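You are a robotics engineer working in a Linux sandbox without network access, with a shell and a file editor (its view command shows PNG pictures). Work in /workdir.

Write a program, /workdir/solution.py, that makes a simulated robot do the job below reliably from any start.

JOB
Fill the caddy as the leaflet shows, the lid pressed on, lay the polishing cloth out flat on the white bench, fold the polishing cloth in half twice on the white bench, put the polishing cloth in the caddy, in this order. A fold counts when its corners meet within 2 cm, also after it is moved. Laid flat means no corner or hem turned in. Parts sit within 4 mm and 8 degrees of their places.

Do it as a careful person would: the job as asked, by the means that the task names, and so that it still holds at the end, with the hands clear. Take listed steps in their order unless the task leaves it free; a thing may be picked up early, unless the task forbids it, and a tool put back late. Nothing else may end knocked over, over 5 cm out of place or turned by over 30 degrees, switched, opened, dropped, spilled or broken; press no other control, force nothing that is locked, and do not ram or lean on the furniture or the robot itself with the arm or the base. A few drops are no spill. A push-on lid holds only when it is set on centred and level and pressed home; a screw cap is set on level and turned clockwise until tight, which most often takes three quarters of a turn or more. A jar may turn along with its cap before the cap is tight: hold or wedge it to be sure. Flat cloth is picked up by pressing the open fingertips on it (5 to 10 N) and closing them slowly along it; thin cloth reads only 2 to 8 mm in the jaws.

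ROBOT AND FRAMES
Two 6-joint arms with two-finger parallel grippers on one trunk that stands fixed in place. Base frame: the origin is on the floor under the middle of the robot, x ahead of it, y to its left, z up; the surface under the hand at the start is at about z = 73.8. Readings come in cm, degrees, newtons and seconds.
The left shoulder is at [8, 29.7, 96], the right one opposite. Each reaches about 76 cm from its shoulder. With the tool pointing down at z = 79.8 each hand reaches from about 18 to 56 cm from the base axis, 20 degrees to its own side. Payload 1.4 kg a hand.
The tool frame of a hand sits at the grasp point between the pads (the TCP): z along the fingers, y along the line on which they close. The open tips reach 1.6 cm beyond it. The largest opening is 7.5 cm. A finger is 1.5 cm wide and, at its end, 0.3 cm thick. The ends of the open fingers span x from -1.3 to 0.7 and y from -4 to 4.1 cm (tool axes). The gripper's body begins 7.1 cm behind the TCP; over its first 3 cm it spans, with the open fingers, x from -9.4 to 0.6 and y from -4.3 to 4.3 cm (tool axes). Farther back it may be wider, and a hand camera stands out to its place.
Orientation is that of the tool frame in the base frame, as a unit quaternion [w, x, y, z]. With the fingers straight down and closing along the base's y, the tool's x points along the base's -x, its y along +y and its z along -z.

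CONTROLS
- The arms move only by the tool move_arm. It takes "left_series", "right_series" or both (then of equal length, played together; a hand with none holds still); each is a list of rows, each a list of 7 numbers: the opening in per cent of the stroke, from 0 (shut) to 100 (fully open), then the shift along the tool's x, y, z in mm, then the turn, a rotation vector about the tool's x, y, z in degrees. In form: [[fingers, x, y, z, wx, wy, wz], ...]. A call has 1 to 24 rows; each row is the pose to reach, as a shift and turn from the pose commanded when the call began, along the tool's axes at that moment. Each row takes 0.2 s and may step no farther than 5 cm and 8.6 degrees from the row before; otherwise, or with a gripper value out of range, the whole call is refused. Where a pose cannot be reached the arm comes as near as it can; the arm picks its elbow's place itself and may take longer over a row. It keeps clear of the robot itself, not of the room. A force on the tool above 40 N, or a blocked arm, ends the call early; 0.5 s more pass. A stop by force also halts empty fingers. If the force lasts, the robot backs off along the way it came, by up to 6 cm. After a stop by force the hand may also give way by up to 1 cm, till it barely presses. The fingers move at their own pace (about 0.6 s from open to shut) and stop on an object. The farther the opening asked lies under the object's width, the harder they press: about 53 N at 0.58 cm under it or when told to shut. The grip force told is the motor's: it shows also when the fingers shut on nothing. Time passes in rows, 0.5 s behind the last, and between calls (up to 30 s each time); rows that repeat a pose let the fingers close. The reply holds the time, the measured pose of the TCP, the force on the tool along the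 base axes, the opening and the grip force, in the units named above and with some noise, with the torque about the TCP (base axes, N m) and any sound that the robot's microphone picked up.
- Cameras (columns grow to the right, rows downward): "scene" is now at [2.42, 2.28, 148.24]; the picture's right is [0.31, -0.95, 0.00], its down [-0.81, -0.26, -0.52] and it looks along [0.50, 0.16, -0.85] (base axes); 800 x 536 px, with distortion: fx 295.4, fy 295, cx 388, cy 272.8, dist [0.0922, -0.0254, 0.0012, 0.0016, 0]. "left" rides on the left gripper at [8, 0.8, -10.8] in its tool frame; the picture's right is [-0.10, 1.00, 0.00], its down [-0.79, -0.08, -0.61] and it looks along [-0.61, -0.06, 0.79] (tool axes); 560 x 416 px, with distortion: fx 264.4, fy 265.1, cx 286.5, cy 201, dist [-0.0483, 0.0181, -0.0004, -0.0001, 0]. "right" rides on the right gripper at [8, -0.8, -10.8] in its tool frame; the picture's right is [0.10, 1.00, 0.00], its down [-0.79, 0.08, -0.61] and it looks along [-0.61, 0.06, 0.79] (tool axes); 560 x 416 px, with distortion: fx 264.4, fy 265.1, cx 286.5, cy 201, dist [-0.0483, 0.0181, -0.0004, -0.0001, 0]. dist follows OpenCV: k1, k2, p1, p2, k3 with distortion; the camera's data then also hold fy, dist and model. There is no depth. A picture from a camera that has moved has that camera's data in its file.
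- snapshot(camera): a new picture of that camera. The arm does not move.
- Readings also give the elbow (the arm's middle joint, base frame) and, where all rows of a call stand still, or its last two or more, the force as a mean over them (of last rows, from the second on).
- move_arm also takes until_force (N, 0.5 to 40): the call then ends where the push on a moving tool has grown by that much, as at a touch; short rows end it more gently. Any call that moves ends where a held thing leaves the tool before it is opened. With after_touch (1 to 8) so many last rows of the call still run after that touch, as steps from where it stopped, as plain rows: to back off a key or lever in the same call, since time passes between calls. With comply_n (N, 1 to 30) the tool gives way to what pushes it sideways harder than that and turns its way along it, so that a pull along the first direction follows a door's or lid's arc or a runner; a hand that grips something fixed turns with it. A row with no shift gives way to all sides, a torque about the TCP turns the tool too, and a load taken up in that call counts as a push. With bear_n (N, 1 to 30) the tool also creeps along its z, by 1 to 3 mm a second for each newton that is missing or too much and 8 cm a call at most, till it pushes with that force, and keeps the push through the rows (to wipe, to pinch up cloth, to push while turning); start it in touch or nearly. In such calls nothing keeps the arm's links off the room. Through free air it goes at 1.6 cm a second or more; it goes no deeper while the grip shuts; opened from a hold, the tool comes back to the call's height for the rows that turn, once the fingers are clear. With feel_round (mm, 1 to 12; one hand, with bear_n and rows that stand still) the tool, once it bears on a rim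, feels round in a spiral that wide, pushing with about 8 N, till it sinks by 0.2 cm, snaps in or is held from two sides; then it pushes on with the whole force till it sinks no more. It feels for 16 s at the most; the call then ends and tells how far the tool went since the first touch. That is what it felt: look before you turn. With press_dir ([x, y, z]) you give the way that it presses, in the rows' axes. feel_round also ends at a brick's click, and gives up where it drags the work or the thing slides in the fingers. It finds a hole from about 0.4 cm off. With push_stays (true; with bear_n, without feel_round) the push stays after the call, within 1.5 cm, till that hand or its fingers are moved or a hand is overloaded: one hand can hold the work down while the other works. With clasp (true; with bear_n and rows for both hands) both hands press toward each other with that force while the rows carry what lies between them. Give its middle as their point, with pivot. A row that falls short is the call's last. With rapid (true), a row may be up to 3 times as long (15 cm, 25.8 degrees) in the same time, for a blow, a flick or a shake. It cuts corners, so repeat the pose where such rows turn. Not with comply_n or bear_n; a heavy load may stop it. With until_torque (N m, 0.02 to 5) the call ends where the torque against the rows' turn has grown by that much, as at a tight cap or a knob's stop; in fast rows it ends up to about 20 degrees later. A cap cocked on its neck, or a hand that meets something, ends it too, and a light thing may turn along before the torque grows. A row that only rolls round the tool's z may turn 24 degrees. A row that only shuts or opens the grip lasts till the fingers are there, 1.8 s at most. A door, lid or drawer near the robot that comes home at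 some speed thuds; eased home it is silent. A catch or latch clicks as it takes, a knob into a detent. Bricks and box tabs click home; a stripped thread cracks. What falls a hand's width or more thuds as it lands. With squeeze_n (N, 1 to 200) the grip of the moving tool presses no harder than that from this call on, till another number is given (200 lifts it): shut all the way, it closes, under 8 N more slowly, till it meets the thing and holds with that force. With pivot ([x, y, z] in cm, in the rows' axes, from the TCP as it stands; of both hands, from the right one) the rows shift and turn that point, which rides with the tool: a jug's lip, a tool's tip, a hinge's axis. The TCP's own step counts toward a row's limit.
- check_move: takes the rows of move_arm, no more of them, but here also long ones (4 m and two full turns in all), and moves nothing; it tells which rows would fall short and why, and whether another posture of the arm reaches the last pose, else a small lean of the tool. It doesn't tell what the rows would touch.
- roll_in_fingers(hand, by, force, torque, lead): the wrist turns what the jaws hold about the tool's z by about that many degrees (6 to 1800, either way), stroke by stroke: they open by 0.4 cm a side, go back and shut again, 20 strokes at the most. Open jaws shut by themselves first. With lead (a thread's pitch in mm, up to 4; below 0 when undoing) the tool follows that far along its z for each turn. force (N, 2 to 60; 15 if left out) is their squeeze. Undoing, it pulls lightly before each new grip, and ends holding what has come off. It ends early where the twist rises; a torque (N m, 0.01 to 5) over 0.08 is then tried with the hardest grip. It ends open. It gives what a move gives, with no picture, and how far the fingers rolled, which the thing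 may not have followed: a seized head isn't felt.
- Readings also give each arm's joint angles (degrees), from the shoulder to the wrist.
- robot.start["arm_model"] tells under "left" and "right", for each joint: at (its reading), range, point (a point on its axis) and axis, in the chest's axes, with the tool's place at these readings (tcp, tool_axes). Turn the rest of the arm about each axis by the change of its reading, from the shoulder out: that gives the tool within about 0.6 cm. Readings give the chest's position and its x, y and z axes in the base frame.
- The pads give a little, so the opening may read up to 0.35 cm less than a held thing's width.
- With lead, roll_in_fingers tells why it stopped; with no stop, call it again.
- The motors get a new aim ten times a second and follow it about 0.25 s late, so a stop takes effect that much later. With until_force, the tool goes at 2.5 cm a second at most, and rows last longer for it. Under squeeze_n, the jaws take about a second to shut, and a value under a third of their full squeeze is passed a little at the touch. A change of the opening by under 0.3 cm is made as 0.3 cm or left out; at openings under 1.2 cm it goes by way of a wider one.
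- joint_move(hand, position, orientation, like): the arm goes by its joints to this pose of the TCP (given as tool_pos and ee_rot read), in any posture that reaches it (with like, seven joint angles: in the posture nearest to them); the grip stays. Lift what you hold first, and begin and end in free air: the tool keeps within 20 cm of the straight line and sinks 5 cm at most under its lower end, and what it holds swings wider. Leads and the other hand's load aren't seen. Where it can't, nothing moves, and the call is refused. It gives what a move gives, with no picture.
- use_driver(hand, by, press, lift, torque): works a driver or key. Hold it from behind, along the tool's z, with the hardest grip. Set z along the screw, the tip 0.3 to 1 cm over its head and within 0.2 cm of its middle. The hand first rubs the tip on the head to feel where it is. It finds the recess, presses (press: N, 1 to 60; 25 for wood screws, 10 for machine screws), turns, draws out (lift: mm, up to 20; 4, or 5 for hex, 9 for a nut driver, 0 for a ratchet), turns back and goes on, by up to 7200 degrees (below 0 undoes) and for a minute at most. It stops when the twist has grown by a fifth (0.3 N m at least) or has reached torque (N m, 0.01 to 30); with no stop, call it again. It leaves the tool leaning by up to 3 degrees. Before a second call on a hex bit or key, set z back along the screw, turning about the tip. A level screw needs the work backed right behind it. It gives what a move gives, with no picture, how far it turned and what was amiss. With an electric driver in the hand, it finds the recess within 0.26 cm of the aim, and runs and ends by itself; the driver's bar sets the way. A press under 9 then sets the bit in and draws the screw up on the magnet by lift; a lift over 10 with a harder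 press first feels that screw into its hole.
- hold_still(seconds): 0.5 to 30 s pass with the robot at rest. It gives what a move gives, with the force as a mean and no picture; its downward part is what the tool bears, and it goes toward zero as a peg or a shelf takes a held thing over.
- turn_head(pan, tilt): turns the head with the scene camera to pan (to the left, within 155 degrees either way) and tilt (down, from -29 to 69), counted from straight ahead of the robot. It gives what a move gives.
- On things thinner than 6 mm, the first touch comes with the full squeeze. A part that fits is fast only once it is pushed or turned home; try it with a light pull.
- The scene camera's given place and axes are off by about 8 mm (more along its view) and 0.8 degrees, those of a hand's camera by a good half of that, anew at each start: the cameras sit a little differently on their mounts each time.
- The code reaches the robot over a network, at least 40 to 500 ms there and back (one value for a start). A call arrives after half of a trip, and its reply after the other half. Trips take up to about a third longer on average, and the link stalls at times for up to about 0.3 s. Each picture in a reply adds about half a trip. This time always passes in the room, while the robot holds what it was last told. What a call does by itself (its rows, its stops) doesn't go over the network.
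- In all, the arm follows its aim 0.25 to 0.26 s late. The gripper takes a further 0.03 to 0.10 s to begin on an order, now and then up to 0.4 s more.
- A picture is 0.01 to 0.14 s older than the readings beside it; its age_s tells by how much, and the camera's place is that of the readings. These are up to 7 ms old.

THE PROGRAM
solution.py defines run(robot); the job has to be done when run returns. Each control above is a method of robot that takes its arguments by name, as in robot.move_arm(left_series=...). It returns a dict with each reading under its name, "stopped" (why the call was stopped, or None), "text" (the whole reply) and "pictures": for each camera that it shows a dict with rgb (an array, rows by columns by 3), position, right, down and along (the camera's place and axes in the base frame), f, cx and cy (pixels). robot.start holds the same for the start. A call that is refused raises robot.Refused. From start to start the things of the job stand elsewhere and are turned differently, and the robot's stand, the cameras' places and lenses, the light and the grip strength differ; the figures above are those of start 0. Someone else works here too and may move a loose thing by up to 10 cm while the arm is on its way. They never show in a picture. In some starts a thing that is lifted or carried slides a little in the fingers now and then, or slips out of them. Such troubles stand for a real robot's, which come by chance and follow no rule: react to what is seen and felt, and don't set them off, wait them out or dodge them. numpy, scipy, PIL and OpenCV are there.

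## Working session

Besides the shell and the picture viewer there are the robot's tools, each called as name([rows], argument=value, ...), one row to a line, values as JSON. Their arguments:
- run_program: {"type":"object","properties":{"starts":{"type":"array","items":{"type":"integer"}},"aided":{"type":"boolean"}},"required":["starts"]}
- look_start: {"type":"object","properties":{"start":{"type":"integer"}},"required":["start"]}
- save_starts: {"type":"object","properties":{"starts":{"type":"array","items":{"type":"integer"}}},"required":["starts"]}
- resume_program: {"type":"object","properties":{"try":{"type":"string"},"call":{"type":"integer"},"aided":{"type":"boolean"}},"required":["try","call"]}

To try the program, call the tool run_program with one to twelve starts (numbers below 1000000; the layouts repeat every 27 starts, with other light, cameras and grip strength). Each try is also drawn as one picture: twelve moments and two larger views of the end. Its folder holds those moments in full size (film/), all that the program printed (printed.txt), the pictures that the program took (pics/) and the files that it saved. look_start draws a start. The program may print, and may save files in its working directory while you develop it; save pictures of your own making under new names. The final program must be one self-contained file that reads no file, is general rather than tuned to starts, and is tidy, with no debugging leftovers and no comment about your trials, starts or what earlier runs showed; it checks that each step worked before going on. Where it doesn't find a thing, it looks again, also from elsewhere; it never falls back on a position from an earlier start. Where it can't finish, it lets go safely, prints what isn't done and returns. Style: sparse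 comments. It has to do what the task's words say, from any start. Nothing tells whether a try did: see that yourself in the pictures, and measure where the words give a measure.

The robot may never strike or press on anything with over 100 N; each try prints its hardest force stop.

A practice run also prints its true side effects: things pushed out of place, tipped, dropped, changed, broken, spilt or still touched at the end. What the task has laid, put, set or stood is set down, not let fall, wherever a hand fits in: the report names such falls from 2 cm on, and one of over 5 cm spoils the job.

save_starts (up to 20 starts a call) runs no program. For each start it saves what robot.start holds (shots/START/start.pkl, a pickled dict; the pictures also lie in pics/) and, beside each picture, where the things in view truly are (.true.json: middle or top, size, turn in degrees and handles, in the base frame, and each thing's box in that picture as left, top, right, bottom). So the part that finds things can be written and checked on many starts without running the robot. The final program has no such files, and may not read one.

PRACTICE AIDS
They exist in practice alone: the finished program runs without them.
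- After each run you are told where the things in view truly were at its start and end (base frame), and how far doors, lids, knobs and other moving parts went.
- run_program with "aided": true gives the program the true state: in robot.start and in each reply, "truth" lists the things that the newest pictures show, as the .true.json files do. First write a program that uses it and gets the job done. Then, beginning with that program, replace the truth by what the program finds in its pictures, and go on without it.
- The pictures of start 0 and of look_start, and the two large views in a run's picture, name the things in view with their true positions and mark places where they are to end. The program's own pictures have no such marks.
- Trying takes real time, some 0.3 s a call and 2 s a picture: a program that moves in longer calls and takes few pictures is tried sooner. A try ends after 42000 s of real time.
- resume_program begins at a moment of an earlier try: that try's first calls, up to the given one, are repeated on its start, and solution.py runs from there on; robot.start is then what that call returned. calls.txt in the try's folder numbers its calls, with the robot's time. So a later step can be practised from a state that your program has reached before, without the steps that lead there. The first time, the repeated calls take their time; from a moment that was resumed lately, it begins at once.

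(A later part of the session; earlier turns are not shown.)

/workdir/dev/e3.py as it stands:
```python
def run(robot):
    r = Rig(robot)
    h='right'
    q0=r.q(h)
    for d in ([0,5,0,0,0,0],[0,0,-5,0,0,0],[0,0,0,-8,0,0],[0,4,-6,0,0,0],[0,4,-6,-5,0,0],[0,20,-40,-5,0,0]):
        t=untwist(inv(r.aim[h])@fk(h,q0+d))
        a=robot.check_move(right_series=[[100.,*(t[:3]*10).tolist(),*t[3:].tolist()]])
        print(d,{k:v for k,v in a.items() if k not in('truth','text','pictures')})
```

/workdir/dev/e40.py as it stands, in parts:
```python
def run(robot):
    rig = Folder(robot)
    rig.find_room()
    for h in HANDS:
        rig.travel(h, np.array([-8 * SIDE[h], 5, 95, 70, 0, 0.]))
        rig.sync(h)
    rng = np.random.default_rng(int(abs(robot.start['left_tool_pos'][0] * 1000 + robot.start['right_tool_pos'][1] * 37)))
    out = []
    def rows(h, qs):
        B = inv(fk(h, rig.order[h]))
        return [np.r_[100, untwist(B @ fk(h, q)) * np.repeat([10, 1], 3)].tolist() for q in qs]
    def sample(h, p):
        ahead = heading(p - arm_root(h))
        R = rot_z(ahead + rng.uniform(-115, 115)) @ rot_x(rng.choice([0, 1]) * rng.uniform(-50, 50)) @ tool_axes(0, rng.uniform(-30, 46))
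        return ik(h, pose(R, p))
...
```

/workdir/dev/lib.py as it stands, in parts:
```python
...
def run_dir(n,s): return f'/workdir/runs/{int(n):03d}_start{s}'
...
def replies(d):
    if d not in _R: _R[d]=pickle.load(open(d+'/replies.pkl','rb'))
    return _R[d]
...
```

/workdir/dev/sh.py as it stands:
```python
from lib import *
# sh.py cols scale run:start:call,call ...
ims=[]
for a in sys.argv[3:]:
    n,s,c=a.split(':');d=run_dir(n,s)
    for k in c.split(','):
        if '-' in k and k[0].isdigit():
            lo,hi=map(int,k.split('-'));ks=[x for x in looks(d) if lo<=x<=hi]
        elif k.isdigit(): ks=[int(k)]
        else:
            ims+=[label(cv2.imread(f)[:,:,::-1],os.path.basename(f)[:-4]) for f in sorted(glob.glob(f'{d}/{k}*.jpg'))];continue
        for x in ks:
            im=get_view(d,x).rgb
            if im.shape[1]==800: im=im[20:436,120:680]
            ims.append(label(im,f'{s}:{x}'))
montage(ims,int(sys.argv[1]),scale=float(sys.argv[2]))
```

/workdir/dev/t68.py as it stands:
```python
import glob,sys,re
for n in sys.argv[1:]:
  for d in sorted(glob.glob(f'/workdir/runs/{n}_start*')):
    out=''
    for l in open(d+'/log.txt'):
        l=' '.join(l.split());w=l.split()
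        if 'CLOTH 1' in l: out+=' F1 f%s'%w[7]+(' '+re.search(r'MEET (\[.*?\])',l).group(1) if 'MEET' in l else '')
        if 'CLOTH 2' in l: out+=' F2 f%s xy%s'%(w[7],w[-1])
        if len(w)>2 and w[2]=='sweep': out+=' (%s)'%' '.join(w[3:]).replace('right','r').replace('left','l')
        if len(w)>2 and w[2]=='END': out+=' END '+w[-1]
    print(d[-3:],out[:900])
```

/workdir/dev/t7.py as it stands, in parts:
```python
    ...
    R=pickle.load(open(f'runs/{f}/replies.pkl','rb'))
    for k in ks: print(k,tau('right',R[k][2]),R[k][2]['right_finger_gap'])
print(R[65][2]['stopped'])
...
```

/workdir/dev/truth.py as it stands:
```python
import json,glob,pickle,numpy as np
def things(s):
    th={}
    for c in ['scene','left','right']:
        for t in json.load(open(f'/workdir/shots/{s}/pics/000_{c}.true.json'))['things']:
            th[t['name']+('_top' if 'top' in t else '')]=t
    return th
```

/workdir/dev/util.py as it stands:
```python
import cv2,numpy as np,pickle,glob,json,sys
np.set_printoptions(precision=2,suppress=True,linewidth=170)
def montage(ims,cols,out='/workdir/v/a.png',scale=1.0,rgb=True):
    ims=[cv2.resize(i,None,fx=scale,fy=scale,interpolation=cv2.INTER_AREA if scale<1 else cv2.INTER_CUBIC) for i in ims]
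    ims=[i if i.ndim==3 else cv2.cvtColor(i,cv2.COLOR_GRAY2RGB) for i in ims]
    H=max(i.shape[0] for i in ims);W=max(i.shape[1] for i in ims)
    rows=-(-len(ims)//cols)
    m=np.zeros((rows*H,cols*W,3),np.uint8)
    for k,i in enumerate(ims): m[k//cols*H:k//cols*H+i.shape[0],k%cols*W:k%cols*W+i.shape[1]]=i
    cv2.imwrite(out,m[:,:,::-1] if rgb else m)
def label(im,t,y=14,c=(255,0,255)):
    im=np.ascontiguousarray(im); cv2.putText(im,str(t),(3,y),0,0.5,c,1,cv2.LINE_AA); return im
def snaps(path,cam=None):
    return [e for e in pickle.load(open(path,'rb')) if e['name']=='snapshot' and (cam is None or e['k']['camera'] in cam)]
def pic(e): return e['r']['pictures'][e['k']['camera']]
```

run_program(starts=[216,217,218,219,220,221,222,223,224,225,226,227], aided=true)

```text
start 216: the program ran to its end; ended at 1934 s after 977 calls; force stops 0; side effects: none; picture: runs/135_start216/film.png
truly, at the start (base frame, cm): caddy middle [47.7, -21.9, 75.6], turned -82.0 degrees; beeswax tin middle [57.6, 19.8, 76.3], turned 144.0 degrees; round wax brush middle [45.8, 0.0, 79.6], turned -113.0 degrees; small oil flask middle [63.8, 9.2, 78.3], turned -163.0 degrees; cork block middle [33.8, 10.0, 76.5], turned 8.0 degrees; tin lid middle [48.9, 9.8, 74.7], turned -8.0 degrees; polishing cloth middle [41.7, 37.4, 76.2], its own corners [[45.5, 33.4, 74.2], [49.8, 39.1, 76.0], [38.7, 40.0, 79.0], [29.1, 34.2, 74.2]], 22% lying open; white bench top [58.6, 9.8, 74.1], turned -81.0 degrees; caddy top [43.8, -22.5, 74.7], turned -82.0 degrees; brush stand middle [53.8, -4.1, 75.3], turned -81.0 degrees
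truly, at the end (base frame, cm): caddy middle [47.8, -21.9, 75.6], turned -82.0 degrees; beeswax tin middle [57.5, -13.4, 76.9], turned 121.0 degrees; round wax brush middle [58.1, -18.5, 80.2], turned -136.0 degrees; small oil flask middle [58.9, -22.9, 78.9], turned -137.0 degrees; cork block middle [59.5, -28.4, 77.1], turned -84.0 degrees; tin lid middle [57.5, -13.4, 78.8], turned -41.0 degrees; polishing cloth middle [43.7, -20.9, 75.9], its own corners [[34.5, -18.2, 75.6], [34.8, -18.4, 76.0], [35.0, -20.0, 76.6], [36.4, -20.6, 79.0]], 22% lying open; white bench top [58.6, 9.8, 74.1], turned -81.0 degrees; caddy top [43.8, -22.5, 74.7], turned -82.0 degrees
tin@44 lid@72 brush@97 flask@118 cork@154 a24 a60 a89 a97 a97 F50 G26 G26 v0.9 v2.7 G31 v1.0 v2.8 xy 2.6 530:forced a31 a28 a18 a50 a62 a68 a99 a98 a99 F51 G27 G26 v1.0 v0.7 G24 v6.5 v0.5 xy 3.1 MEET [0.5 2.8] all 4.6 xy 3.1 real 4416s

start 217: the program ran to its end; ended at 2586 s after 1180 calls; force stops 0; side effects: none; picture: runs/135_start217/film.png
truly, at the start (base frame, cm): caddy middle [57.6, -25.3, 76.4], turned 84.0 degrees; beeswax tin middle [39.9, 17.4, 77.1], turned 6.0 degrees; round wax brush middle [66.3, 0.0, 80.4], turned 35.0 degrees; small oil flask middle [38.0, -6.7, 79.0], turned 163.0 degrees; cork block middle [42.2, 6.4, 77.3], turned 29.0 degrees; tin lid middle [54.7, 7.5, 75.4], turned -123.0 degrees; polishing cloth middle [43.7, 34.3, 77.3], its own corners [[47.2, 31.8, 75.0], [53.9, 35.9, 76.6], [45.5, 39.7, 76.8], [31.7, 33.5, 75.0]], 21% lying open; white bench top [63.7, 6.3, 74.9], turned -85.0 degrees; caddy top [61.6, -25.8, 75.5], turned 84.0 degrees; brush stand middle [63.5, -3.5, 76.1], turned -76.0 degrees
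truly, at the end (base frame, cm): caddy middle [58.3, -25.3, 76.4], turned 84.0 degrees; beeswax tin middle [46.9, -31.4, 77.7], turned -60.0 degrees; round wax brush middle [47.2, -26.2, 81.0], turned 10.0 degrees; small oil flask middle [47.8, -21.8, 79.6], turned 177.0 degrees; cork block middle [48.3, -16.3, 77.9], turned -93.0 degrees; tin lid middle [46.9, -31.4, 79.6], turned -159.0 degrees; polishing cloth middle [62.3, -26.4, 75.9], its own corners [[55.0, -19.2, 75.6], [55.0, -19.6, 76.0], [55.0, -20.1, 76.4], [55.9, -19.5, 77.2]], 26% lying open; white bench top [63.7, 6.3, 74.9], turned -85.0 degrees; caddy top [62.3, -25.7, 75.5], turned 84.0 degrees
tin@36 lid@61 brush@138 flask@169 cork@194 a20 a66 a99 a99 a99 F50 G26 G26 v0.9 v4.8 G31 514:the cloth doesn't lie neatly in the caddy a31 a19 a52 a95 a95 a95 a99 a100 F50 G26 G26 v0.8 v1.2 G31 v8.1 v6.7 xy 1.8 880:forced a31 a35 a49 a55 a99 a99 F50 G26 G26 v6.5 v1.4 G29 v2.3 v1.3 xy 1.1 MEET [0.6 1.3] all 1.9 xy 1.1 real 5643s

start 218: the program ran to its end; ended at 2913 s after 1385 calls; force stops 2, the hardest at 40 N; side effects: none; picture: runs/135_start218/film.png
truly, at the start (base frame, cm): caddy middle [26.8, -52.5, 75.8], turned 68.0 degrees; beeswax tin middle [38.2, -18.4, 76.5], turned -167.0 degrees; round wax brush middle [53.4, -19.3, 79.8], turned 17.0 degrees; small oil flask middle [28.1, -30.6, 78.4], turned 9.0 degrees; cork block middle [41.6, -31.0, 76.7], turned -120.0 degrees; tin lid middle [34.0, -8.0, 74.8], turned 152.0 degrees; polishing cloth middle [53.7, 6.4, 76.4], its own corners [[54.5, 0.0, 74.4], [61.5, 0.0, 75.7], [57.8, 9.8, 75.2], [43.5, 9.5, 74.4]], 19% lying open; white bench top [52.1, -30.3, 74.3], turned -122.0 degrees; caddy top [30.5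, -54.0, 74.9], turned 68.0 degrees; brush stand middle [39.3, -37.7, 75.5], turned -122.0 degrees; leaflet middle [64.8, -48.5, 87.5], turned -119.0 degrees
truly, at the end (base frame, cm): caddy middle [28.2, -51.7, 75.8], turned 64.0 degrees; beeswax tin middle [15.3, -53.6, 77.1], turned 105.0 degrees; round wax brush middle [17.2, -49.2, 80.4], turned -26.0 degrees; small oil flask middle [19.5, -44.9, 79.0], turned 81.0 degrees; cork block middle [21.8, -40.0, 77.3], turned -116.0 degrees; tin lid middle [15.3, -53.6, 79.0], turned 36.0 degrees; polishing cloth middle [46.2, -2.3, 74.8], its own corners [[36.4, -4.1, 74.4], [36.6, -4.4, 74.4], [37.9, -5.6, 76.8], [39.5, -6.4, 76.3]], 26% lying open; white bench top [52.1, -30.3, 74.3], turned -122.0 degrees; caddy top [31.8, -53.5, 74.9], turned 64.0 degrees; brush stand middle [39.3, -37.7, 75.5], turned -122.0 degrees
KeyError: 'enough'
v2.8 1258:the right hand didn't get to the cloth G26 v4.2 v2.8 1278:the right hand didn't get to the cloth G26 v3.5 v2.9 1298:the right hand didn't get to the cloth G26 v4.0 v2.9 1318:the right hand didn't get to the cloth G26 v3.5 v2.8 1338:the right hand didn't get to the cloth G26 v4.0 v2.9 1358:the right hand didn't get to the cloth G26 v3.9 v2.9 1378:the right hand didn't get to the cloth G26 real 5700s

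start 219: the program ran to its end; ended at 3136 s after 1273 calls; force stops 0; side effects: wk cloth is still touched; picture: runs/135_start219/film.png
truly, at the start (base frame, cm): caddy middle [38.9, -30.1, 74.7], turned -96.0 degrees; beeswax tin middle [38.7, -8.6, 75.4], turned 177.0 degrees; round wax brush middle [37.3, -0.1, 78.7], turned -103.0 degrees; small oil flask middle [54.3, -4.5, 77.4], turned -39.0 degrees; cork block middle [45.6, -13.1, 75.6], turned -171.0 degrees; tin lid middle [63.9, 1.7, 73.8], turned 84.0 degrees; polishing cloth middle [48.8, 32.1, 75.4], its own corners [[54.7, 28.9, 73.3], [58.0, 35.3, 74.2], [48.8, 36.9, 77.5], [39.2, 24.1, 73.4]], 19% lying open; white bench top [60.6, -2.1, 73.2], turned -96.0 degrees; caddy top [34.9, -29.7, 73.8], turned -96.0 degrees; brush stand middle [52.3, -14.2, 74.4], turned -96.0 degrees
truly, at the end (base frame, cm): caddy middle [38.9, -30.1, 74.7], turned -96.0 degrees; beeswax tin middle [50.4, -24.0, 76.0], turned 171.0 degrees; round wax brush middle [49.8, -29.2, 79.3], turned -140.0 degrees; small oil flask middle [49.5, -33.7, 78.0], turned -14.0 degrees; cork block middle [48.8, -38.9, 76.2], turned 84.0 degrees; tin lid middle [50.4, -24.0, 77.9], turned 78.0 degrees; polishing cloth middle [46.9, 10.6, 74.3], its own corners [[58.7, -6.0, 73.3], [30.2, -0.8, 74.2], [36.5, 26.4, 81.4], [61.8, 21.7, 74.4]], 92% lying open; white bench top [60.6, -2.1, 73.2], turned -96.0 degrees; brush stand middle [52.3, -14.2, 74.4], turned -96.0 degrees
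KeyError: 'time'
tin@45 lid@72 brush@122 flask@152 cork@195 a20 252:the cloth wasn't gripped a19 a40 a53 a81 a97 a97 a97 a95 a99 a100 a99 629:the cloth's hem wasn't gripped a98 a99 F51 G26 G26 v3.3 v4.6 G29 v4.1 v4.3 xy 2.3 822:forced a29 a18 a24 a44 a45 a90 a96 a97 1135:the cloth's hem wasn't gripped a94 a98 a99 1193:the cloth lies badly for folding a99 a98 a97 real 6300s

start 220: the program ran to its end; ended at 309 s after 160 calls; force stops 0; side effects: wk brush on the floor; picture: runs/135_start220/film.png
truly, at the start (base frame, cm): caddy middle [43.0, -33.7, 76.0], turned -100.0 degrees; beeswax tin middle [32.7, -2.9, 76.7], turned -146.0 degrees; round wax brush middle [33.4, 7.2, 80.0], turned 91.0 degrees; small oil flask middle [59.5, 1.8, 78.6], turned -46.0 degrees; cork block middle [51.6, -3.2, 76.9], turned 156.0 degrees; tin lid middle [61.3, -7.7, 75.0], turned 1.0 degrees; polishing cloth middle [48.0, 27.1, 76.5], its own corners [[50.8, 25.7, 74.5], [57.2, 31.7, 76.1], [47.4, 32.2, 77.6], [33.8, 25.1, 74.5]], 27% lying open; white bench top [59.0, -2.8, 74.5], turned -95.0 degrees; caddy top [39.1, -32.9, 75.0], turned -100.0 degrees; brush stand middle [51.0, -15.2, 75.7], turned -95.0 degrees
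truly, at the end (base frame, cm): caddy middle [43.0, -33.7, 76.0], turned -100.0 degrees; beeswax tin middle [54.9, -28.6, 77.3], turned 164.0 degrees; round wax brush middle [41.2, -13.3, 1.7], turned 134.0 degrees; small oil flask middle [59.5, 1.8, 78.6], turned -46.0 degrees; cork block middle [51.6, -3.2, 76.9], turned 156.0 degrees; tin lid middle [54.9, -28.6, 79.1], turned 18.0 degrees; polishing cloth middle [48.0, 27.1, 76.5], its own corners [[50.8, 25.7, 74.5], [57.2, 31.7, 76.1], [47.4, 32.2, 77.6], [33.8, 25.1, 74.5]], 27% lying open; white bench top [59.0, -2.8, 74.5], turned -95.0 degrees; caddy top [39.1, -32.9, 75.0], turned -100.0 degrees
Stopped, as the brush wasn't found. Not packed: brush, flask, cork, cloth.
tin@48 50:the lid wasn't where it had been seen lid@81 91:the brush has slipped 97:the brush wasn't where it had been seen 103:the brush has moved 107:the brush wasn't where it had been seen 111:the brush wasn't where it had been seen 115:the brush wasn't where it had been seen 140:the brush wasn't where it had been seen MEET [ 8.9 15.7] all 24.4 xy 24.3 real 360s

start 221: the program ran to its end; ended at 1792 s after 825 calls; force stops 0; side effects: none; picture: runs/135_start221/film.png
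truly, at the start (base frame, cm): caddy middle [41.3, -33.6, 74.5], turned 82.0 degrees; beeswax tin middle [36.0, -6.9, 75.2], turned -151.0 degrees; round wax brush middle [48.0, -3.4, 78.5], turned -29.0 degrees; small oil flask middle [54.6, -7.8, 77.2], turned 40.0 degrees; cork block middle [49.5, 14.8, 75.4], turned 135.0 degrees; tin lid middle [58.4, 6.0, 73.6], turned -155.0 degrees; polishing cloth middle [47.6, 24.6, 74.9], its own corners [[51.6, 23.0, 73.1], [56.2, 28.1, 74.9], [45.0, 24.9, 77.3], [37.8, 20.8, 73.1]], 24% lying open; white bench top [57.1, -2.8, 73.0], turned -97.0 degrees; caddy top [45.3, -34.2, 73.6], turned 82.0 degrees; brush stand middle [48.7, -14.9, 74.2], turned -97.0 degrees
truly, at the end (base frame, cm): caddy middle [41.3, -33.6, 74.5], turned 82.0 degrees; beeswax tin middle [29.5, -39.2, 75.8], turned 141.0 degrees; round wax brush middle [30.3, -34.0, 79.1], turned -117.0 degrees; small oil flask middle [31.0, -29.5, 77.8], turned -48.0 degrees; cork block middle [31.9, -24.3, 76.0], turned 82.0 degrees; tin lid middle [29.5, -39.2, 77.7], turned 100.0 degrees; polishing cloth middle [45.6, -34.1, 74.4], its own corners [[38.8, -28.8, 75.7], [39.2, -29.2, 74.0], [36.9, -28.9, 74.5], [39.1, -27.4, 74.5]], 25% lying open; white bench top [57.1, -2.8, 73.0], turned -97.0 degrees; caddy top [45.3, -34.2, 73.6], turned 82.0 degrees
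tin@37 40:the lid wasn't where it had been seen lid@76 brush@102 flask@121 cork@166 a25 172:the cloth wasn't where it had been seen a25 a33 a47 a80 a98 a99 a99 F51 G26 G26 v1.4 v0.7 G30 v4.8 v3.7 xy 1.3 503:forced a30 a18 533:the cloth wasn't where it had been seen a19 a33 a78 a97 a97 F51 G27 G27 v2.7 v2.6 G29 v3.8 v5.4 xy 2.7 MEET [1.9 2.4] all 2.7 xy 2.7 real 3979s

start 222: the program ran to its end; ended at 2719 s after 1316 calls; force stops 0; side effects: wk cloth is still touched; picture: runs/135_start222/film.png
truly, at the start (base frame, cm): caddy middle [42.1, -34.1, 74.6], turned -96.0 degrees; beeswax tin middle [48.1, -5.6, 75.3], turned -134.0 degrees; round wax brush middle [56.7, -18.3, 78.6], turned -132.0 degrees; small oil flask middle [51.2, 5.2, 77.2], turned -85.0 degrees; cork block middle [43.8, 12.0, 75.5], turned 31.0 degrees; tin lid middle [32.5, -0.6, 73.6], turned 1.0 degrees; polishing cloth middle [42.6, 23.7, 75.1], its own corners [[46.3, 20.9, 73.2], [51.5, 28.2, 73.2], [40.1, 24.1, 78.6], [31.4, 19.8, 73.2]], 26% lying open; white bench top [59.1, -6.8, 73.1], turned -102.0 degrees; caddy top [38.1, -33.7, 73.7], turned -96.0 degrees; brush stand middle [49.6, -18.1, 74.3], turned -102.0 degrees
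truly, at the end (base frame, cm): caddy middle [42.1, -34.1, 74.6], turned -96.0 degrees; beeswax tin middle [53.5, -28.0, 75.9], turned 158.0 degrees; round wax brush middle [53.0, -33.2, 79.2], turned -149.0 degrees; small oil flask middle [52.6, -37.7, 77.8], turned -39.0 degrees; tin lid middle [53.5, -28.0, 77.8], turned -40.0 degrees; polishing cloth middle [48.3, 13.8, 97.5], its own corners [[46.8, 27.0, 109.2], [52.0, 28.0, 86.2], [47.1, 1.0, 82.1], [46.1, 0.5, 108.4]], 9% lying open; white bench top [59.1, -6.8, 73.1], turned -102.0 degrees; brush stand middle [49.6, -18.1, 74.3], turned -102.0 degrees
KeyError: 'time'
tin@41 lid@76 brush@117 flask@142 cork@163 a26 a66 a86 a98 a98 F51 G26 G26 v0.6 v6.1 G29 v5.5 v3.6 xy 1.6 483:forced a29 a19 a25 a55 655:the cloth wasn't gripped a55 a56 a94 a95 a97 a96 a99 a98 F47 G23 G24 v6.0 v1.2 G24 1100:the cloth doesn't lie neatly in the caddy a24 a34 a44 a58 a86 a95 real 6334s

start 223: the program ran to its end; ended at 2387 s after 1139 calls; force stops 0; side effects: none; picture: runs/135_start223/film.png
truly, at the start (base frame, cm): caddy middle [53.3, -23.3, 75.9], turned -96.0 degrees; beeswax tin middle [61.7, 17.6, 76.6], turned 18.0 degrees; round wax brush middle [64.2, 10.0, 79.9], turned 146.0 degrees; small oil flask middle [54.2, 3.0, 78.5], turned -13.0 degrees; cork block middle [45.8, 9.5, 76.8], turned -10.0 degrees; tin lid middle [53.8, 25.2, 74.9], turned -84.0 degrees; polishing cloth middle [39.6, 37.1, 76.7], its own corners [[42.9, 33.4, 74.4], [48.8, 41.9, 75.2], [41.4, 41.6, 78.7], [27.8, 36.1, 74.5]], 20% lying open; white bench top [61.0, 10.1, 74.4], turned -82.0 degrees; caddy top [49.3, -22.9, 74.9], turned -96.0 degrees; brush stand middle [56.0, -3.8, 75.6], turned -82.0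 degrees
truly, at the end (base frame, cm): caddy middle [53.3, -23.3, 75.9], turned -96.0 degrees; beeswax tin middle [64.9, -17.2, 77.2], turned -67.0 degrees; round wax brush middle [64.3, -22.2, 80.5], turned 116.0 degrees; small oil flask middle [63.7, -26.9, 79.1], turned 11.0 degrees; cork block middle [63.4, -32.2, 77.4], turned -96.0 degrees; tin lid middle [64.9, -17.2, 79.0], turned -139.0 degrees; polishing cloth middle [49.9, -22.3, 75.9], its own corners [[43.2, -15.1, 76.3], [43.3, -16.6, 77.0], [43.0, -16.3, 76.5], [42.9, -19.1, 76.4]], 24% lying open; white bench top [61.0, 10.1, 74.4], turned -82.0 degrees; caddy top [49.3, -22.9, 74.9], turned -96.0 degrees
seen tin@66 lid@107 121:the place for the brush wasn't reached brush@151 flask@196 cork@218 a20 a35 a64 a97 399:the cloth's hem wasn't gripped a97 F49 G26 G27 v2.4 v2.1 G31 v2.0 v3.0 xy 1.6 596:forced a31 a29 a25 a33 a83 a96 a96 827:the cloth wasn't where it had been seen a93 a98 a98 945:the cloth's hem wasn't gripped a97 a97 F51 G26 G26 v1.4 v1.5 G27 v3.1 v5.3 xy 4.0 MEET [1.7 2.8] all 4.0 xy 4.0 real 5054s

start 224: the program ran to its end; ended at 1871 s after 981 calls; force stops 0; side effects: none; picture: runs/135_start224/film.png
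truly, at the start (base frame, cm): caddy middle [43.3, -35.8, 75.1], turned 95.0 degrees; beeswax tin middle [40.4, -9.2, 75.8], turned -154.0 degrees; round wax brush middle [62.6, -11.0, 79.1], turned -18.0 degrees; small oil flask middle [43.5, -20.6, 77.7], turned 171.0 degrees; cork block middle [62.1, 7.3, 76.0], turned 7.0 degrees; tin lid middle [54.2, 1.4, 74.1], turned 74.0 degrees; polishing cloth middle [45.7, 29.8, 75.6], its own corners [[49.3, 26.7, 73.6], [53.8, 34.4, 76.7], [46.0, 34.9, 74.8], [32.7, 26.7, 73.6]], 24% lying open; white bench top [60.1, -1.3, 73.6], turned -88.0 degrees; caddy top [47.2, -35.4, 74.1], turned 95.0 degrees; sawdust sack middle [36.6, -78.5, 82.7]; brush stand middle [53.6, -14.5, 74.8], turned -88.0 degrees
truly, at the end (base frame, cm): caddy middle [43.3, -35.8, 75.1], turned 95.0 degrees; beeswax tin middle [33.1, -44.1, 76.4], turned 150.0 degrees; round wax brush middle [32.7, -38.7, 79.7], turned -82.0 degrees; small oil flask middle [32.3, -34.3, 78.3], turned -163.0 degrees; cork block middle [31.8, -29.1, 76.6], turned -83.0 degrees; tin lid middle [33.1, -44.1, 78.2], turned 11.0 degrees; polishing cloth middle [48.0, -35.0, 74.9], its own corners [[51.2, -28.3, 76.3], [53.0, -25.8, 74.8], [52.3, -25.4, 74.7], [52.8, -27.6, 75.5]], 27% lying open; white bench top [60.1, -1.3, 73.6], turned -88.0 degrees; caddy top [47.2, -35.4, 74.1], turned 95.0 degrees
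tin@37 lid@69 brush@87 flask@105 cork@150 a24 a61 a70 a80 a82 a75 a97 a97 F51 G26 G26 v2.0 v5.1 G28 v7.9 v5.9 xy 2.1 615:forced a28 a28 657:the cloth wasn't where it had been seen a27 a28 a48 a67 a97 a98 a98 F51 G26 G27 v0.8 v2.7 G30 v3.4 v0.8 xy 3.1 MEET [1.9 0.8] all 3.5 xy 3.1 real 4342s

start 225: the program ran to its end; ended at 2569 s after 1186 calls; force stops 0; side effects: wk cloth is still touched; picture: runs/135_start225/film.png
truly, at the start (base frame, cm): caddy middle [50.2, -45.2, 74.6], turned -102.0 degrees; beeswax tin middle [47.3, -7.4, 75.3], turned 157.0 degrees; round wax brush middle [47.3, -15.4, 78.6], turned -65.0 degrees; small oil flask middle [56.3, -12.9, 77.3], turned -119.0 degrees; cork block middle [34.8, -8.0, 75.5], turned -176.0 degrees; tin lid middle [68.1, -7.9, 73.7], turned -56.0 degrees; polishing cloth middle [46.3, 16.8, 75.1], its own corners [[48.3, 12.4, 73.2], [53.8, 18.0, 74.0], [46.2, 22.1, 74.8], [32.5, 16.7, 73.2]], 24% lying open; white bench top [63.6, -11.7, 73.2], turned -99.0 degrees; caddy top [46.3, -44.3, 73.7], turned -102.0 degrees; brush stand middle [54.8, -23.5, 74.3], turned -99.0 degrees
truly, at the end (base frame, cm): caddy middle [50.2, -45.2, 74.6], turned -102.0 degrees; polishing cloth middle [49.9, 3.2, 73.4], its own corners [[40.2, 19.7, 75.2], [66.0, 15.1, 74.6], [60.6, -13.3, 74.9], [33.5, -8.6, 73.2]], 93% lying open; white bench top [63.6, -11.7, 73.2], turned -99.0 degrees
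KeyError: 'time'
tin@36 lid@105 brush@133 flask@173 cork@224 a25 a71 a93 a95 a95 a96 a95 F49 G25 G25 v3.6 v1.0 G29 v6.1 v5.1 xy 4.8 576:forced a29 a43 a92 a93 a97 a98 F50 G25 G25 v2.4 v0.1 978:the cloth's hem wasn't gripped G25 v1.2 v0.5 G30 a38 a72 a96 real 6304s

start 226: the program ran to its end; ended at 114 s after 53 calls; force stops 0; side effects: none; picture: runs/135_start226/film.png
truly, at the start (base frame, cm): caddy middle [36.7, -37.1, 75.1], turned -95.0 degrees; beeswax tin middle [29.6, -6.3, 75.8], turned 23.0 degrees; round wax brush middle [55.6, -23.6, 79.1], turned 10.0 degrees; small oil flask middle [39.5, -15.2, 77.8], turned -179.0 degrees; cork block middle [52.2, 8.8, 76.0], turned -42.0 degrees; tin lid middle [57.8, -9.7, 74.2], turned 1.0 degrees; polishing cloth middle [54.6, 18.9, 75.8], its own corners [[57.3, 14.2, 73.7], [64.3, 12.6, 75.4], [55.6, 21.4, 80.0], [42.2, 23.2, 73.7]], 23% lying open; white bench top [58.6, -9.7, 73.6], turned -105.0 degrees; caddy top [32.7, -36.7, 74.2], turned -95.0 degrees; brush stand middle [48.6, -20.5, 74.8], turned -105.0 degrees; leaflet middle [77.1, -16.7, 86.9], turned -115.0 degrees
truly, at the end (base frame, cm): 
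Stopped, as the tin wasn't found. Not packed: tin, lid, brush, flask, cork, cloth.
28:the tin has slipped MEET [ 7.4 14.9] all 24.6 xy 24.5 real 121s

start 227: the program ran to its end; ended at 2950 s after 1327 calls; force stops 1, the hardest at 44 N; side effects: wk cloth is still touched; picture: runs/135_start227/film.png
truly, at the start (base frame, cm): caddy middle [40.9, -38.5, 74.9], turned -95.0 degrees; beeswax tin middle [56.3, -0.8, 75.6], turned -13.0 degrees; round wax brush middle [55.5, -12.2, 78.9], turned -153.0 degrees; small oil flask middle [45.5, -15.3, 77.5], turned 97.0 degrees; cork block middle [29.2, -5.1, 75.8], turned -17.0 degrees; tin lid middle [38.6, -8.2, 73.9], turned 20.0 degrees; polishing cloth middle [49.4, 21.3, 75.7], its own corners [[52.6, 16.6, 73.5], [58.5, 20.8, 75.6], [50.3, 25.4, 80.0], [38.0, 20.9, 73.6]], 20% lying open; white bench top [59.8, -10.3, 73.4], turned -102.0 degrees; caddy top [36.9, -38.2, 74.0], turned -95.0 degrees; brush stand middle [50.3, -21.6, 74.6], turned -102.0 degrees
truly, at the end (base frame, cm): caddy middle [40.9, -38.5, 74.9], turned -95.0 degrees; beeswax tin middle [52.1, -32.3, 76.2], turned -49.0 degrees; round wax brush middle [51.8, -37.4, 79.5], turned 172.0 degrees; small oil flask middle [51.4, -41.9, 78.1], turned 26.0 degrees; cork block middle [50.9, -47.3, 76.4], turned -95.0 degrees; tin lid middle [52.1, -32.3, 78.1], turned -15.0 degrees; polishing cloth middle [47.7, 7.1, 73.6], its own corners [[36.7, 25.0, 73.5], [32.2, -4.1, 73.5], [58.5, -10.3, 74.3], [63.5, 16.1, 73.5]], 96% lying open; white bench top [59.8, -10.3, 73.4], turned -102.0 degrees; caddy top [36.9, -38.1, 74.0], turned -95.0 degrees; brush stand middle [50.3, -21.6, 74.6], turned -102.0 degrees
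KeyError: 'time'
tin@45 lid@71 brush@95 flask@126 cork@168 a22 220:the cloth wasn't gripped a21 a40 a46 a33 a76 a89 a99 a99 F50 G25 G25 v3.6 v6.6 G25 v2.5 v5.1 xy 1.7 706:forced a27 a29 777:the cloth wasn't gripped a30 836:the cloth wasn't gripped a28 a51 a38 a43 a77 a94 a96 a98 1220:the cloth's hem wasn't gripped a91 a98 a99 a98 real 6301s
```

```bash
cd /workdir/dev; ls /workdir/runs | tail -3; python t68.py 135 | sed 's/ (\([lr]\) \([0-9]*\) [67]\.[0-9]* \([0-9.]*\)0)/ \1\2:x\3/g; s/ (\([lr]\) \([0-9]*\) \([0-9.]*\) \([0-9.]*\)0)/ \1\2:\3\/\4/g' | cut -c1-260; sed -i 's/out\[:330\]/out[:900]/' t68.py
```

```text
135_start225
135_start226
135_start227
216  l15:x0.0 l22:x0.0 l10:0.19/1.5 r15:x0.0 r22:x0.0 r10:x0.2 r18:0.22/0.6 F1 f0.39 [0.2 0.4] l15:0.28/1.4 F2 f1.03 xy2.6 F2 f1.39 xy2.7 r15:0.47/2.4 F2 f1.92 xy2.6 r15:0.19/1.8 l15:0.19/1.5 F1 f0.61 [0.9 1.4] l15:0.31/1.0 F2 f1.49 xy1.7 F2 f1.05 xy1.5 (r 15 
217  l15:x0.8 l22:x0.4 l10:0.20/1.0 r15:0.20/1.5 F1 f0.58 [0.9 0.3] l15:0.30/0.9 F2 f0.69 xy1.0 F2 f0.88 xy1.0 r15:0.36/1.0 r22:0.46/2.3 F2 f2.20 xy1.7 l15:x0.5 l22:0.20/0.7 r15:0.20/1.3 F1 f0.49 [1.2 1.4] l15:0.30/1.3 F2 f0.85 xy1.3 F2 f0.94 xy1.3 r15:0.49/2.
218  l15:0.18/1.4 r15:0.18/2.0 F1 f0.41 [1.8 0.9] r15:0.30/2.2 F2 f0.79 xy2.1 F2 f1.24 xy1.9 F2 f1.29 xy1.9 r15:0.44/3.5 F2 f2.94 xy1.2 l15:0.18/2.0 r15:x0.0 r22:x0.0 r10:x0.0 r18:0.26/0.0 F1 f0.61 [2.5 1.3] r15:0.26/1.6 F2 f0.73 xy2.0 F2 f1.36 xy2.0 r15:0.48/
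219  r15:x0.0 r22:x0.2 r10:x0.0 r18:0.00/0.0 l15:0.20/1.2 r15:x0.0 r22:x0.0 r10:x0.1 r18:0.20/0.0 F1 f0.52 [1.3 0.7] l15:0.27/1.6 F2 f0.75 xy2.3 F2 f0.63 xy2.2 r15:0.51/3.2 F2 f1.34 xy2.3 l15:0.20/1.0 l15:0.20/0.9
220  END 24.3
221  r15:0.19/1.0 l15:0.19/1.4 F1 f0.44 [1.1 1.3] l15:0.28/1.4 F2 f0.76 xy1.7 F2 f0.92 xy1.7 r15:0.47/1.9 F2 f2.02 xy1.3 l15:0.19/1.6 r15:x0.6 r22:x0.2 r10:0.22/0.4 F1 f0.59 [1. 2.5] l15:0.31/1.4 F2 f0.94 xy3.1 F2 f1.20 xy3.1 r15:0.47/2.3 F2 f2.10 xy2.7 END 2.
222  r15:0.19/1.1 l15:x0.0 l22:x0.0 l10:x0.0 l18:0.22/0.0 F1 f0.66 [0.6 1.5] l15:0.30/1.3 F2 f0.66 xy1.5 F2 f0.91 xy1.5 r15:0.49/2.7 F2 f1.33 xy1.6 r15:0.19/1.5 l15:x0.0 l22:x0.0 l10:x0.0 l18:0.19/0.0 F1 f1.00 [1.6 1.8] l15:x0.4 l22:0.22/1.3 (l 10 0.
223  l15:x0.0 l22:x0.0 l10:x0.0 l18:0.00/0.0 r15:0.20/0.9 l15:x0.0 l22:x0.0 l10:x0.0 l18:0.20/0.0 F1 f0.20 [1.6 2.1] l15:0.20/1.8 l22:0.26/1.6 F2 f0.95 xy2.3 F2 f1.28 xy2.2 r15:0.46/2.6 F2 f2.29 xy1.6 r15:x0.0 r15:0.20/1.4 l15:x0.0 (l 22 6.99
224  r15:0.20/1.1 l15:0.20/1.2 F1 f0.52 [0.5 1.7] l15:x0.4 l22:0.21/0.9 l10:0.29/1.4 F2 f0.87 xy1.6 F2 f0.51 xy1.7 r15:0.48/1.8 F2 f1.94 xy2.1 r15:0.21/1.2 l15:0.20/1.2 F1 f0.66 [0.2 0.6] l15:0.20/1.3 l22:0.32/1.8 F2 f0.94 xy2.1 F2 f0.97 xy2.1 r15:0.46/3.2 F2 
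225  r15:0.19/1.0 l15:x0.0 l22:x0.0 l10:x0.0 l18:0.24/0.0 F1 f0.48 [1.2 2.2] l15:0.34/1.5 F2 f0.59 xy3.7 F2 f0.89 xy3.8 r15:0.53/3.2 F2 f1.88 xy4.8 l15:x0.0 l22:x0.0 l10:x0.0 l18:0.24/0.0 r15:x0.2 r22:x0.6 r10:x0.3 r18:0.26/0.6 F1 f0.92 [
226  END 24.5
227  l15:x0.0 l22:0.24/0.9 r15:x0.0 r22:x0.0 r10:x0.1 r18:0.24/0.0 F1 f0.96 [2.2 2.3] l15:0.24/1.5 l22:0.24/1.7 l10:0.28/1.7 F2 f0.48 xy1.5 F2 f0.70 xy1.4 r15:0.53/2.7 F2 f1.82 xy1.7 r15:x0.0 r22:x0.0 r10:x0.0 r18:0.24/0.1 l15:x0.8 (l 22 6.96
```

```bash
cd /workdir/dev; ./lg 135 226 14 60 'route\|follow' 140; echo; ./lg 135 220 82 160 'route\|follow\|caddy\|stand\|flask\|cork\|lid\| tin' 140
```

```text
16 27s calibrate right 0.8394766 [-0.32 -0.9 0.74 -1.4 1.26 2.62]
16 27s obs right bench 0.76 
16 27s obs right tin 0.87 err [-0.05 0.24 0.06]
16 27s obs right lid 0.94 err [0.05 0.13 0.04]
16 27s obs right flask 0.78 err [0.04 0.15 0.09]
16 27s obs right stand 0.94 err [-0.03 0.09 0.15]
18 31s calibrate right 0.8643406 [-0.08 -1.38 1.56 -2.17 1. 2.57]
18 31s obs right bench 0.97 
18 31s obs right lid 0.96 err [0.21 0.15 0.03]
18 31s obs right flask 0.85 err [0.21 0.13 0. ]
18 31s obs right stand 0.87 err [0.18 0.08 0.04]
18 31s PLAN tin -0.00 right 0 40 50 False
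20 36s obs right flask 0.78 err [0.25 0.19 0.14]
20 36s obs right tin 0.73 err [0.11 0.24 0.18]
22 38s obs right flask 0.78 err [0.26 0.22 0.28]
22 38s obs right tin 0.79 err [0.19 0.27 0.29]
23 40s at grasp [-0.08 -0.1 -0.16] [-0.9, 0.5, 1.2]
26 43s obs right tin 0.91 err [0.18 0.18 0.52]
27 46s ! {'stopped': 'stopped in row 8 (right hand): the held thing left the tool; the commanded pose is now the measur
28 46s SLIP the tin has slipped
32 56s track None caddy 0.94 [ 36.91 -36.59 73.91] False
32 56s obs None caddy 0.97 err [0.27 0.32 0.27]
32 56s track None tin 0.37 [52.87 -9.23 76.55] LYING
32 56s track None lid 0.96 [58.08 -9.43 73.87] False
32 56s obs None lid 0.97 err [0.29 0.27 0.21]
32 56s track None brush 0.88 [ 55.89 -23.32 73.87] False
32 56s obs None brush 0.97 err [0.4 0.18 0.27]
32 56s track None flask 0.76 [ 39.76 -16.1 75.42] LYING
32 56s obs None flask 0.83 err [ 0.1 -5.04 -2.35]
32 56s track None cork 0.85 [52.28 8.92 73.86] False
32 56s obs None cork 0.93 err [0.18 0.26 0.23]
32 56s track None stand 0.95 [ 48.78 -20.2 73.86] False
32 56s obs None stand 1.00 err [0.21 0.23 0.26]
34 64s track None tin 0.38 [ 54.69 -10.84 76.54] LYING
35 64s track None tin 0.37 [ 54.75 -10.88 76.54] LYING
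37 71s track right tin 0.24 [39.36 -4.89 76.52] LYING
42 84s track left tin 0.23 [42.68 -4.56 76.48] LYING
45 93s track right tin 0.23 [38.63 -7.44 76.5 ] LYING
48 102s track left tin 0.32 [39.5 -2.71 76.51] LYING
51 110s track right tin 0.26 [ 61.77 -14.15 76.48] LYING
53 114s END MEET [ 7.4 14.9] all 24.6 xy 24.5

83 105s obs right brush 0.79 err [-0.83 -0.18 -0.28]
85 107s obs right brush 0.76 err [-0.86 -0.14 -0.28]
86 109s at grasp [-0.04 -0.14 -0.01] [-0.8, -0.4, 1.9]
89 112s obs right brush 0.78 err [-0.81 -0.12 -0.02]
90 115s ! {'stopped': 'stopped in row 12 (right hand): the held thing left the tool; the commanded pose is now the measu
91 115s SLIP the brush has slipped
95 125s track None brush 0.86 [ 71.83 -17.79 75.08] LYING
95 125s obs None brush 0.94 err [ 1.81 -1.28 -2.08]
95 125s PLAN brush -4.52 right -46 180 140 [ 29.07 -10.68 74.23]
97 137s obs right brush 0.48 err [ 1.81 -1.28 -2.09]
97 137s track right brush 0.37 [ 64.7 -16.87 75.08] LYING
97 137s SLIP the brush wasn't where it had been seen
99 143s track None brush 0.87 [ 71.84 -17.79 75.09] LYING
99 143s obs None brush 0.92 err [ 1.79 -1.27 -2.08]
99 143s PLAN brush -5.52 right -46 180 140 [ 29.07 -10.68 74.23]
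101 154s obs right brush 0.50 err [ 2.18 -0.98 -2.12]
103 156s obs right brush 0.50 err [ 2.18 -0.98 -2.12]
103 156s track right brush 0.17 [ 66.02 -17.61 74.19] False
103 156s SLIP the brush has moved
105 162s track None brush 0.84 [ 71.7 -17.81 75.05] LYING
105 162s obs None brush 0.92 err [ 1.79 -1.28 -2.12]
105 162s PLAN brush -6.52 right -46 180 140 [ 29.08 -10.72 74.2 ]
107 174s obs right brush 0.49 err [ 1.79 -1.28 -2.12]
107 174s track right brush 0.40 [ 64.79 -17.24 75.05] LYING
107 174s SLIP the brush wasn't where it had been seen
109 179s track None brush 0.86 [ 71.84 -17.8 75.05] LYING
109 179s obs None brush 0.93 err [ 1.85 -1.29 -2.11]
109 179s PLAN brush -7.52 right -46 180 140 [ 29.09 -10.72 74.2 ]
111 191s obs right brush 0.49 err [ 1.85 -1.29 -2.12]
111 191s track right brush 0.41 [ 64.96 -17.26 75.05] LYING
111 191s SLIP the brush wasn't where it had been seen
113 197s track None brush 0.86 [ 71.9 -17.8 75.05] LYING
113 197s obs None brush 0.93 err [ 1.88 -1.29 -2.11]
113 197s PLAN brush -8.52 right -46 180 140 [ 29.09 -10.72 74.2 ]
115 209s obs right brush 0.49 err [ 1.88 -1.29 -2.12]
115 209s track right brush 0.39 [ 65.08 -17.03 75.05] LYING
115 209s SLIP the brush wasn't where it had been seen
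117 214s track None brush 0.85 [ 71.74 -17.82 75.06] LYING
117 214s obs None brush 0.94 err [ 1.8 -1.3 -2.11]
117 214s PLAN brush -9.52 right -46 180 140 [ 29.1 -10.72 74.2 ]
119 226s obs right brush 0.51 err [ 2.07 -0.98 -2.14]
121 228s obs right brush 0.54 err [ 2.23 -0.88 -2.16]
124 232s at grasp [-0.06 0.01 -0.08] [-2.3, -0.2, 1.6]
127 234s obs right brush 0.48 err [ 2.23 -0.95 -1.94]
127 234s obs right brush 0.75 err [ 2.28 -0.5 -2.17]
130 242s obs right brush 0.55 err [-1.97 0.82 -4.16]
137 251s ! {'heard': 'thud, thud'}
138 253s PLAN brush -0.14 right 12 260 -160 False
140 259s obs right brush 0.00 err [-12.1 2.58 78. ]
140 259s track right brush 0.00 False False
140 259s SLIP the brush wasn't where it had been seen
142 263s track None brush 0.37 [65.48 1.37 75.01] LYING
144 268s track right brush 0.41 [65.56 6.56 74.99] LYING
149 281s track left brush 0.43 [65. -6.77 74.98] LYING
152 289s track right brush 0.27 [67.05 3.04 74.98] LYING
155 298s track left brush 0.37 [60.96 -0.04 74.13] False
158 306s track right brush 0.23 [ 31.31 -50.03 74.97] LYING
160 309s END MEET [ 8.9 15.7] all 24.4 xy 24.3
```

```bash
cd /workdir/dev; python sh.py 3 0.7 135:226:26,32,34 135:220:95,97,130; python - <<'E'
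from lib import *
for s,n in ((226,27),(220,90)):
    R=replies(run_dir(135,s))
    for k in (n-2,n,n+1):
        print(s,k,R[k][0],len(R[k][1].get('right_series',[])),R[k][2].get('right_tool_pos'),R[k][2].get('right_finger_gap'),R[k][2].get('heard'))
    print(np.round(R[n][1]['right_series'])[:,1:4].astype(int).tolist())
E
```

```text
226 25 move_arm 4 [30.01, -6.84, 79.2] 5.31 None
226 27 move_arm 15 [43.57, -19.6, 90.05] 0.0 None
226 28 snapshot 0 None None None
[[1, -1, -39], [3, -3, -79], [-3, -27, -96], [-12, -65, -96], [-16, -104, -95], [-16, -144, -93], [-12, -171, -92], [-7, -198, -91], [1, -225, -89], [12, -252, -87], [24, -278, -85], [36, -305, -68], [40, -300, -37], [40, -300, -16], [40, -299, -9]]
220 88 move_arm 3 [32.34, 8.61, 86.15] 2.7 None
220 90 move_arm 20 [48.82, -10.28, 95.0] 0.0 thud
220 91 snapshot 0 None None None
[[-6, 0, -28], [-13, 0, -57], [-15, -17, -72], [-11, -48, -73], [-6, -79, -75], [1, -110, -77], [11, -140, -80], [22, -170, -84], [35, -199, -88], [51, -226, -92], [68, -253, -97], [86, -278, -103], [107, -303, -109], [129, -325, -116], [152, -346, -123], [177, -366, -131], [203, -383, -138], [233, -401, -133], [238, -402, -115], [240, -402, -108]]
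```

View /workdir/v/a.png

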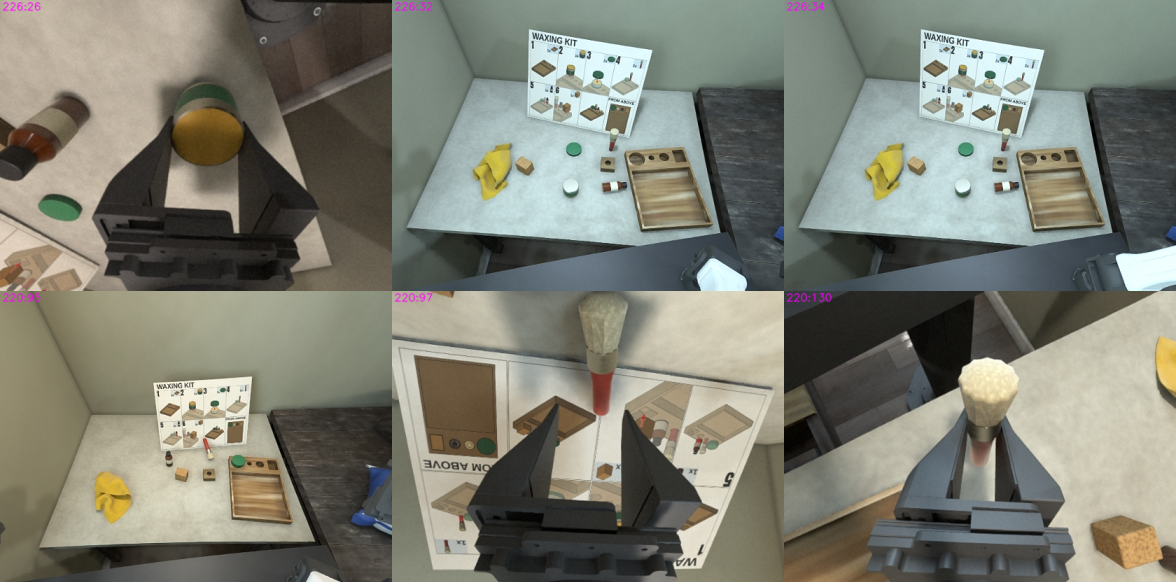

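```bash
cd /workdir/dev; cat > t80.py <<'E'
# fold-1 sweeps: conditions against outcome
import glob,sys,re
for n in sys.argv[1:]:
  for d in sorted(glob.glob(f'/workdir/runs/{n}_start*')):
    L=[' '.join(l.split()) for l in open(d+'/log.txt')];cur=None;lay='';out=[]
    for l in L:
        w=l.split()
        if len(w)<3: continue
        if w[2]=='lay' and 'stretch' in prev:
            m=re.search(r'\[ ?(-?\d+) +-?\d+\]>\[ ?(-?\d+).*bank (-?\d+)',l);lay=('away' if int(m[2])>int(m[1]) else 'back')+('H' if m[3]!='0' else 'T')
        if w[2]=='CLOTH': z=re.findall(r'\[(.*?)\]',l)[-1:] 
        if w[2]=='FOLD': cur=' tow ' in l; out+=['\n%s %s %s %s'%(d[-3:],lay,''.join(w[4:8]),'')]*cur
        if w[2]=='sweep' and cur: out.append(('%s %s'%(w[0],w[3][0]) if w[4]=='15' else '')+w[6][:3])
        if w[2] not in('follow','route','!'): prev=l
    print(*out,end='')
E
python t80.py 126 127 129 135
```

```text
171 awayT lt12rt24  302 l1.3 317 r1.2
173 awayH lt12rt24  369 l0.0 1.5 399 r0.2 0.0 0.0 0.0
174 awayH lt12rt24  349 l0.0 0.0 0.7 387 r0.1 0.4 0.4
177 awayT lt12rt24  334 l0.0 0.0 1.6 376 r1.2
178 awayT lt24rt24  300 l1.7 314 r1.6
181 backT lt12rt24  840 l0.7 0.7 0.6 0.6 
181 backT rt12lt24  918 r0.0 1.4 948 l0.0 0.5 1.3
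182 awayT lt12rt24  328 l0.0 0.0 0.0 0.0 
182 awayT rt24lt12  
182 awayH rt12lt24  454 r1.2 465 l0.1 0.0 0.0 0.0
183 awayT lt12rt24  345 l0.0 0.0 0.0 0.0 
183 awayT rt12lt24  489 r0.3 1.3 516 l0.5 0.7
186 awayH lt12rt24  314 l0.7 0.7 343 r1.5
191 awayH rt12lt24  522 r0.1 0.0 0.4 
191 awayH rt12lt24  613 r0.1 0.0 0.0 0.3 
191 awayH rt12lt24  726 r0.2 0.8
196 awayH lt12rt24  511 l0.9 524 r1.4
198 awayH lt12rt24  348 l0.5 0.0 0.0 0.0 398 r0.0 0.0 0.5 0.6
200 awayT lt12rt24  369 l1.3 384 r1.5
202 awayT lt12rt24  299 l0.5 0.5 0.8 337 r1.4
205 awayH rt24lt12  370 r1.0 381 l0.5 0.6 0.7
207 awayT lt12rt24  511 l1.1 525 r1.5
211 awayT lt12rt24  310 l1.3 324 r1.7
212 awayH lt12rt24  333 l1.4 346 r1.4
213 awayH rt12lt24  363 r0.0 0.4 0.1 0.0 411 l0.0 0.0 0.0 0.0
216 awayH lt12rt24  334 l0.0 0.0 1.5 373 r0.0 0.0 0.2 0.6 
216 backT rt12lt24  827 r1.8 841 l1.5
217 awayT lt12rt24  350 l0.8 0.4 1.0 388 r1.5 
217 awayH lt12rt24  740 l0.5 0.7 767 r1.3 
217 awayT lt12rt24  1050 l1.3 1063 r1.4
218 awayT lt12rt24  430 l1.4 443 r2.0 
218 awayT lt12rt24  697 l2.0 707 r0.0 0.0 0.0 0.0 
218 backH lt12rt24  1108 l1.8 1118 r0.4 0.4 0.3 0.4
219 backT rt12lt24  587 r0.0 0.2 0.0 0.0 
219 backT lt12rt24  663 l1.2 673 r0.0 0.0 0.1 0.0 
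219 awayH lt12rt24  1093 l1.0 
219 backH lt12rt24  1258 l0.9
221 awayH rt12lt24  373 r1.0 386 l1.4 
221 awayT lt12rt24  672 l1.6 682 r0.6 0.2 0.4
222 awayH rt12lt24  315 r1.1 326 l0.0 0.0 0.0 0.0 
222 awayT rt12lt24  911 r1.5 922 l0.0 0.0 0.0 0.0
223 awayT lt12rt24  358 l0.0 0.0 0.0 0.0 
223 awayT rt24lt12  421 r0.9 431 l0.0 0.0 0.0 0.0 
223 backH rt24lt12  821 r0.0 
223 awayH rt24lt12  895 r1.4 905 l0.0 0.0 0.0 0.0 
223 awayH rt24lt24  974 r1.4 984 l0.3 0.6 0.0 0.0
224 awayT rt12lt24  459 r1.1 474 l1.2 
224 backT rt12lt24  837 r1.2 851 l1.2
225 awayH rt12lt24  413 r1.0 424 l0.0 0.0 0.0 0.0 
225 awayH lt12rt24  753 l0.0 0.0 0.0 0.0 800 r0.2 0.6 0.3 0.6 
225 awayH lt12rt24  1186 l1.1
227 awayH lt12rt24  492 l0.0 0.9 518 r0.0 0.0 0.1 0.0 
227 awayH rt12lt24  1125 r0.0 0.0 0.0 0.1 1177 l0.8 0.0 0.2 0.2 
227 backT rt12lt24  1318 r0.0
```

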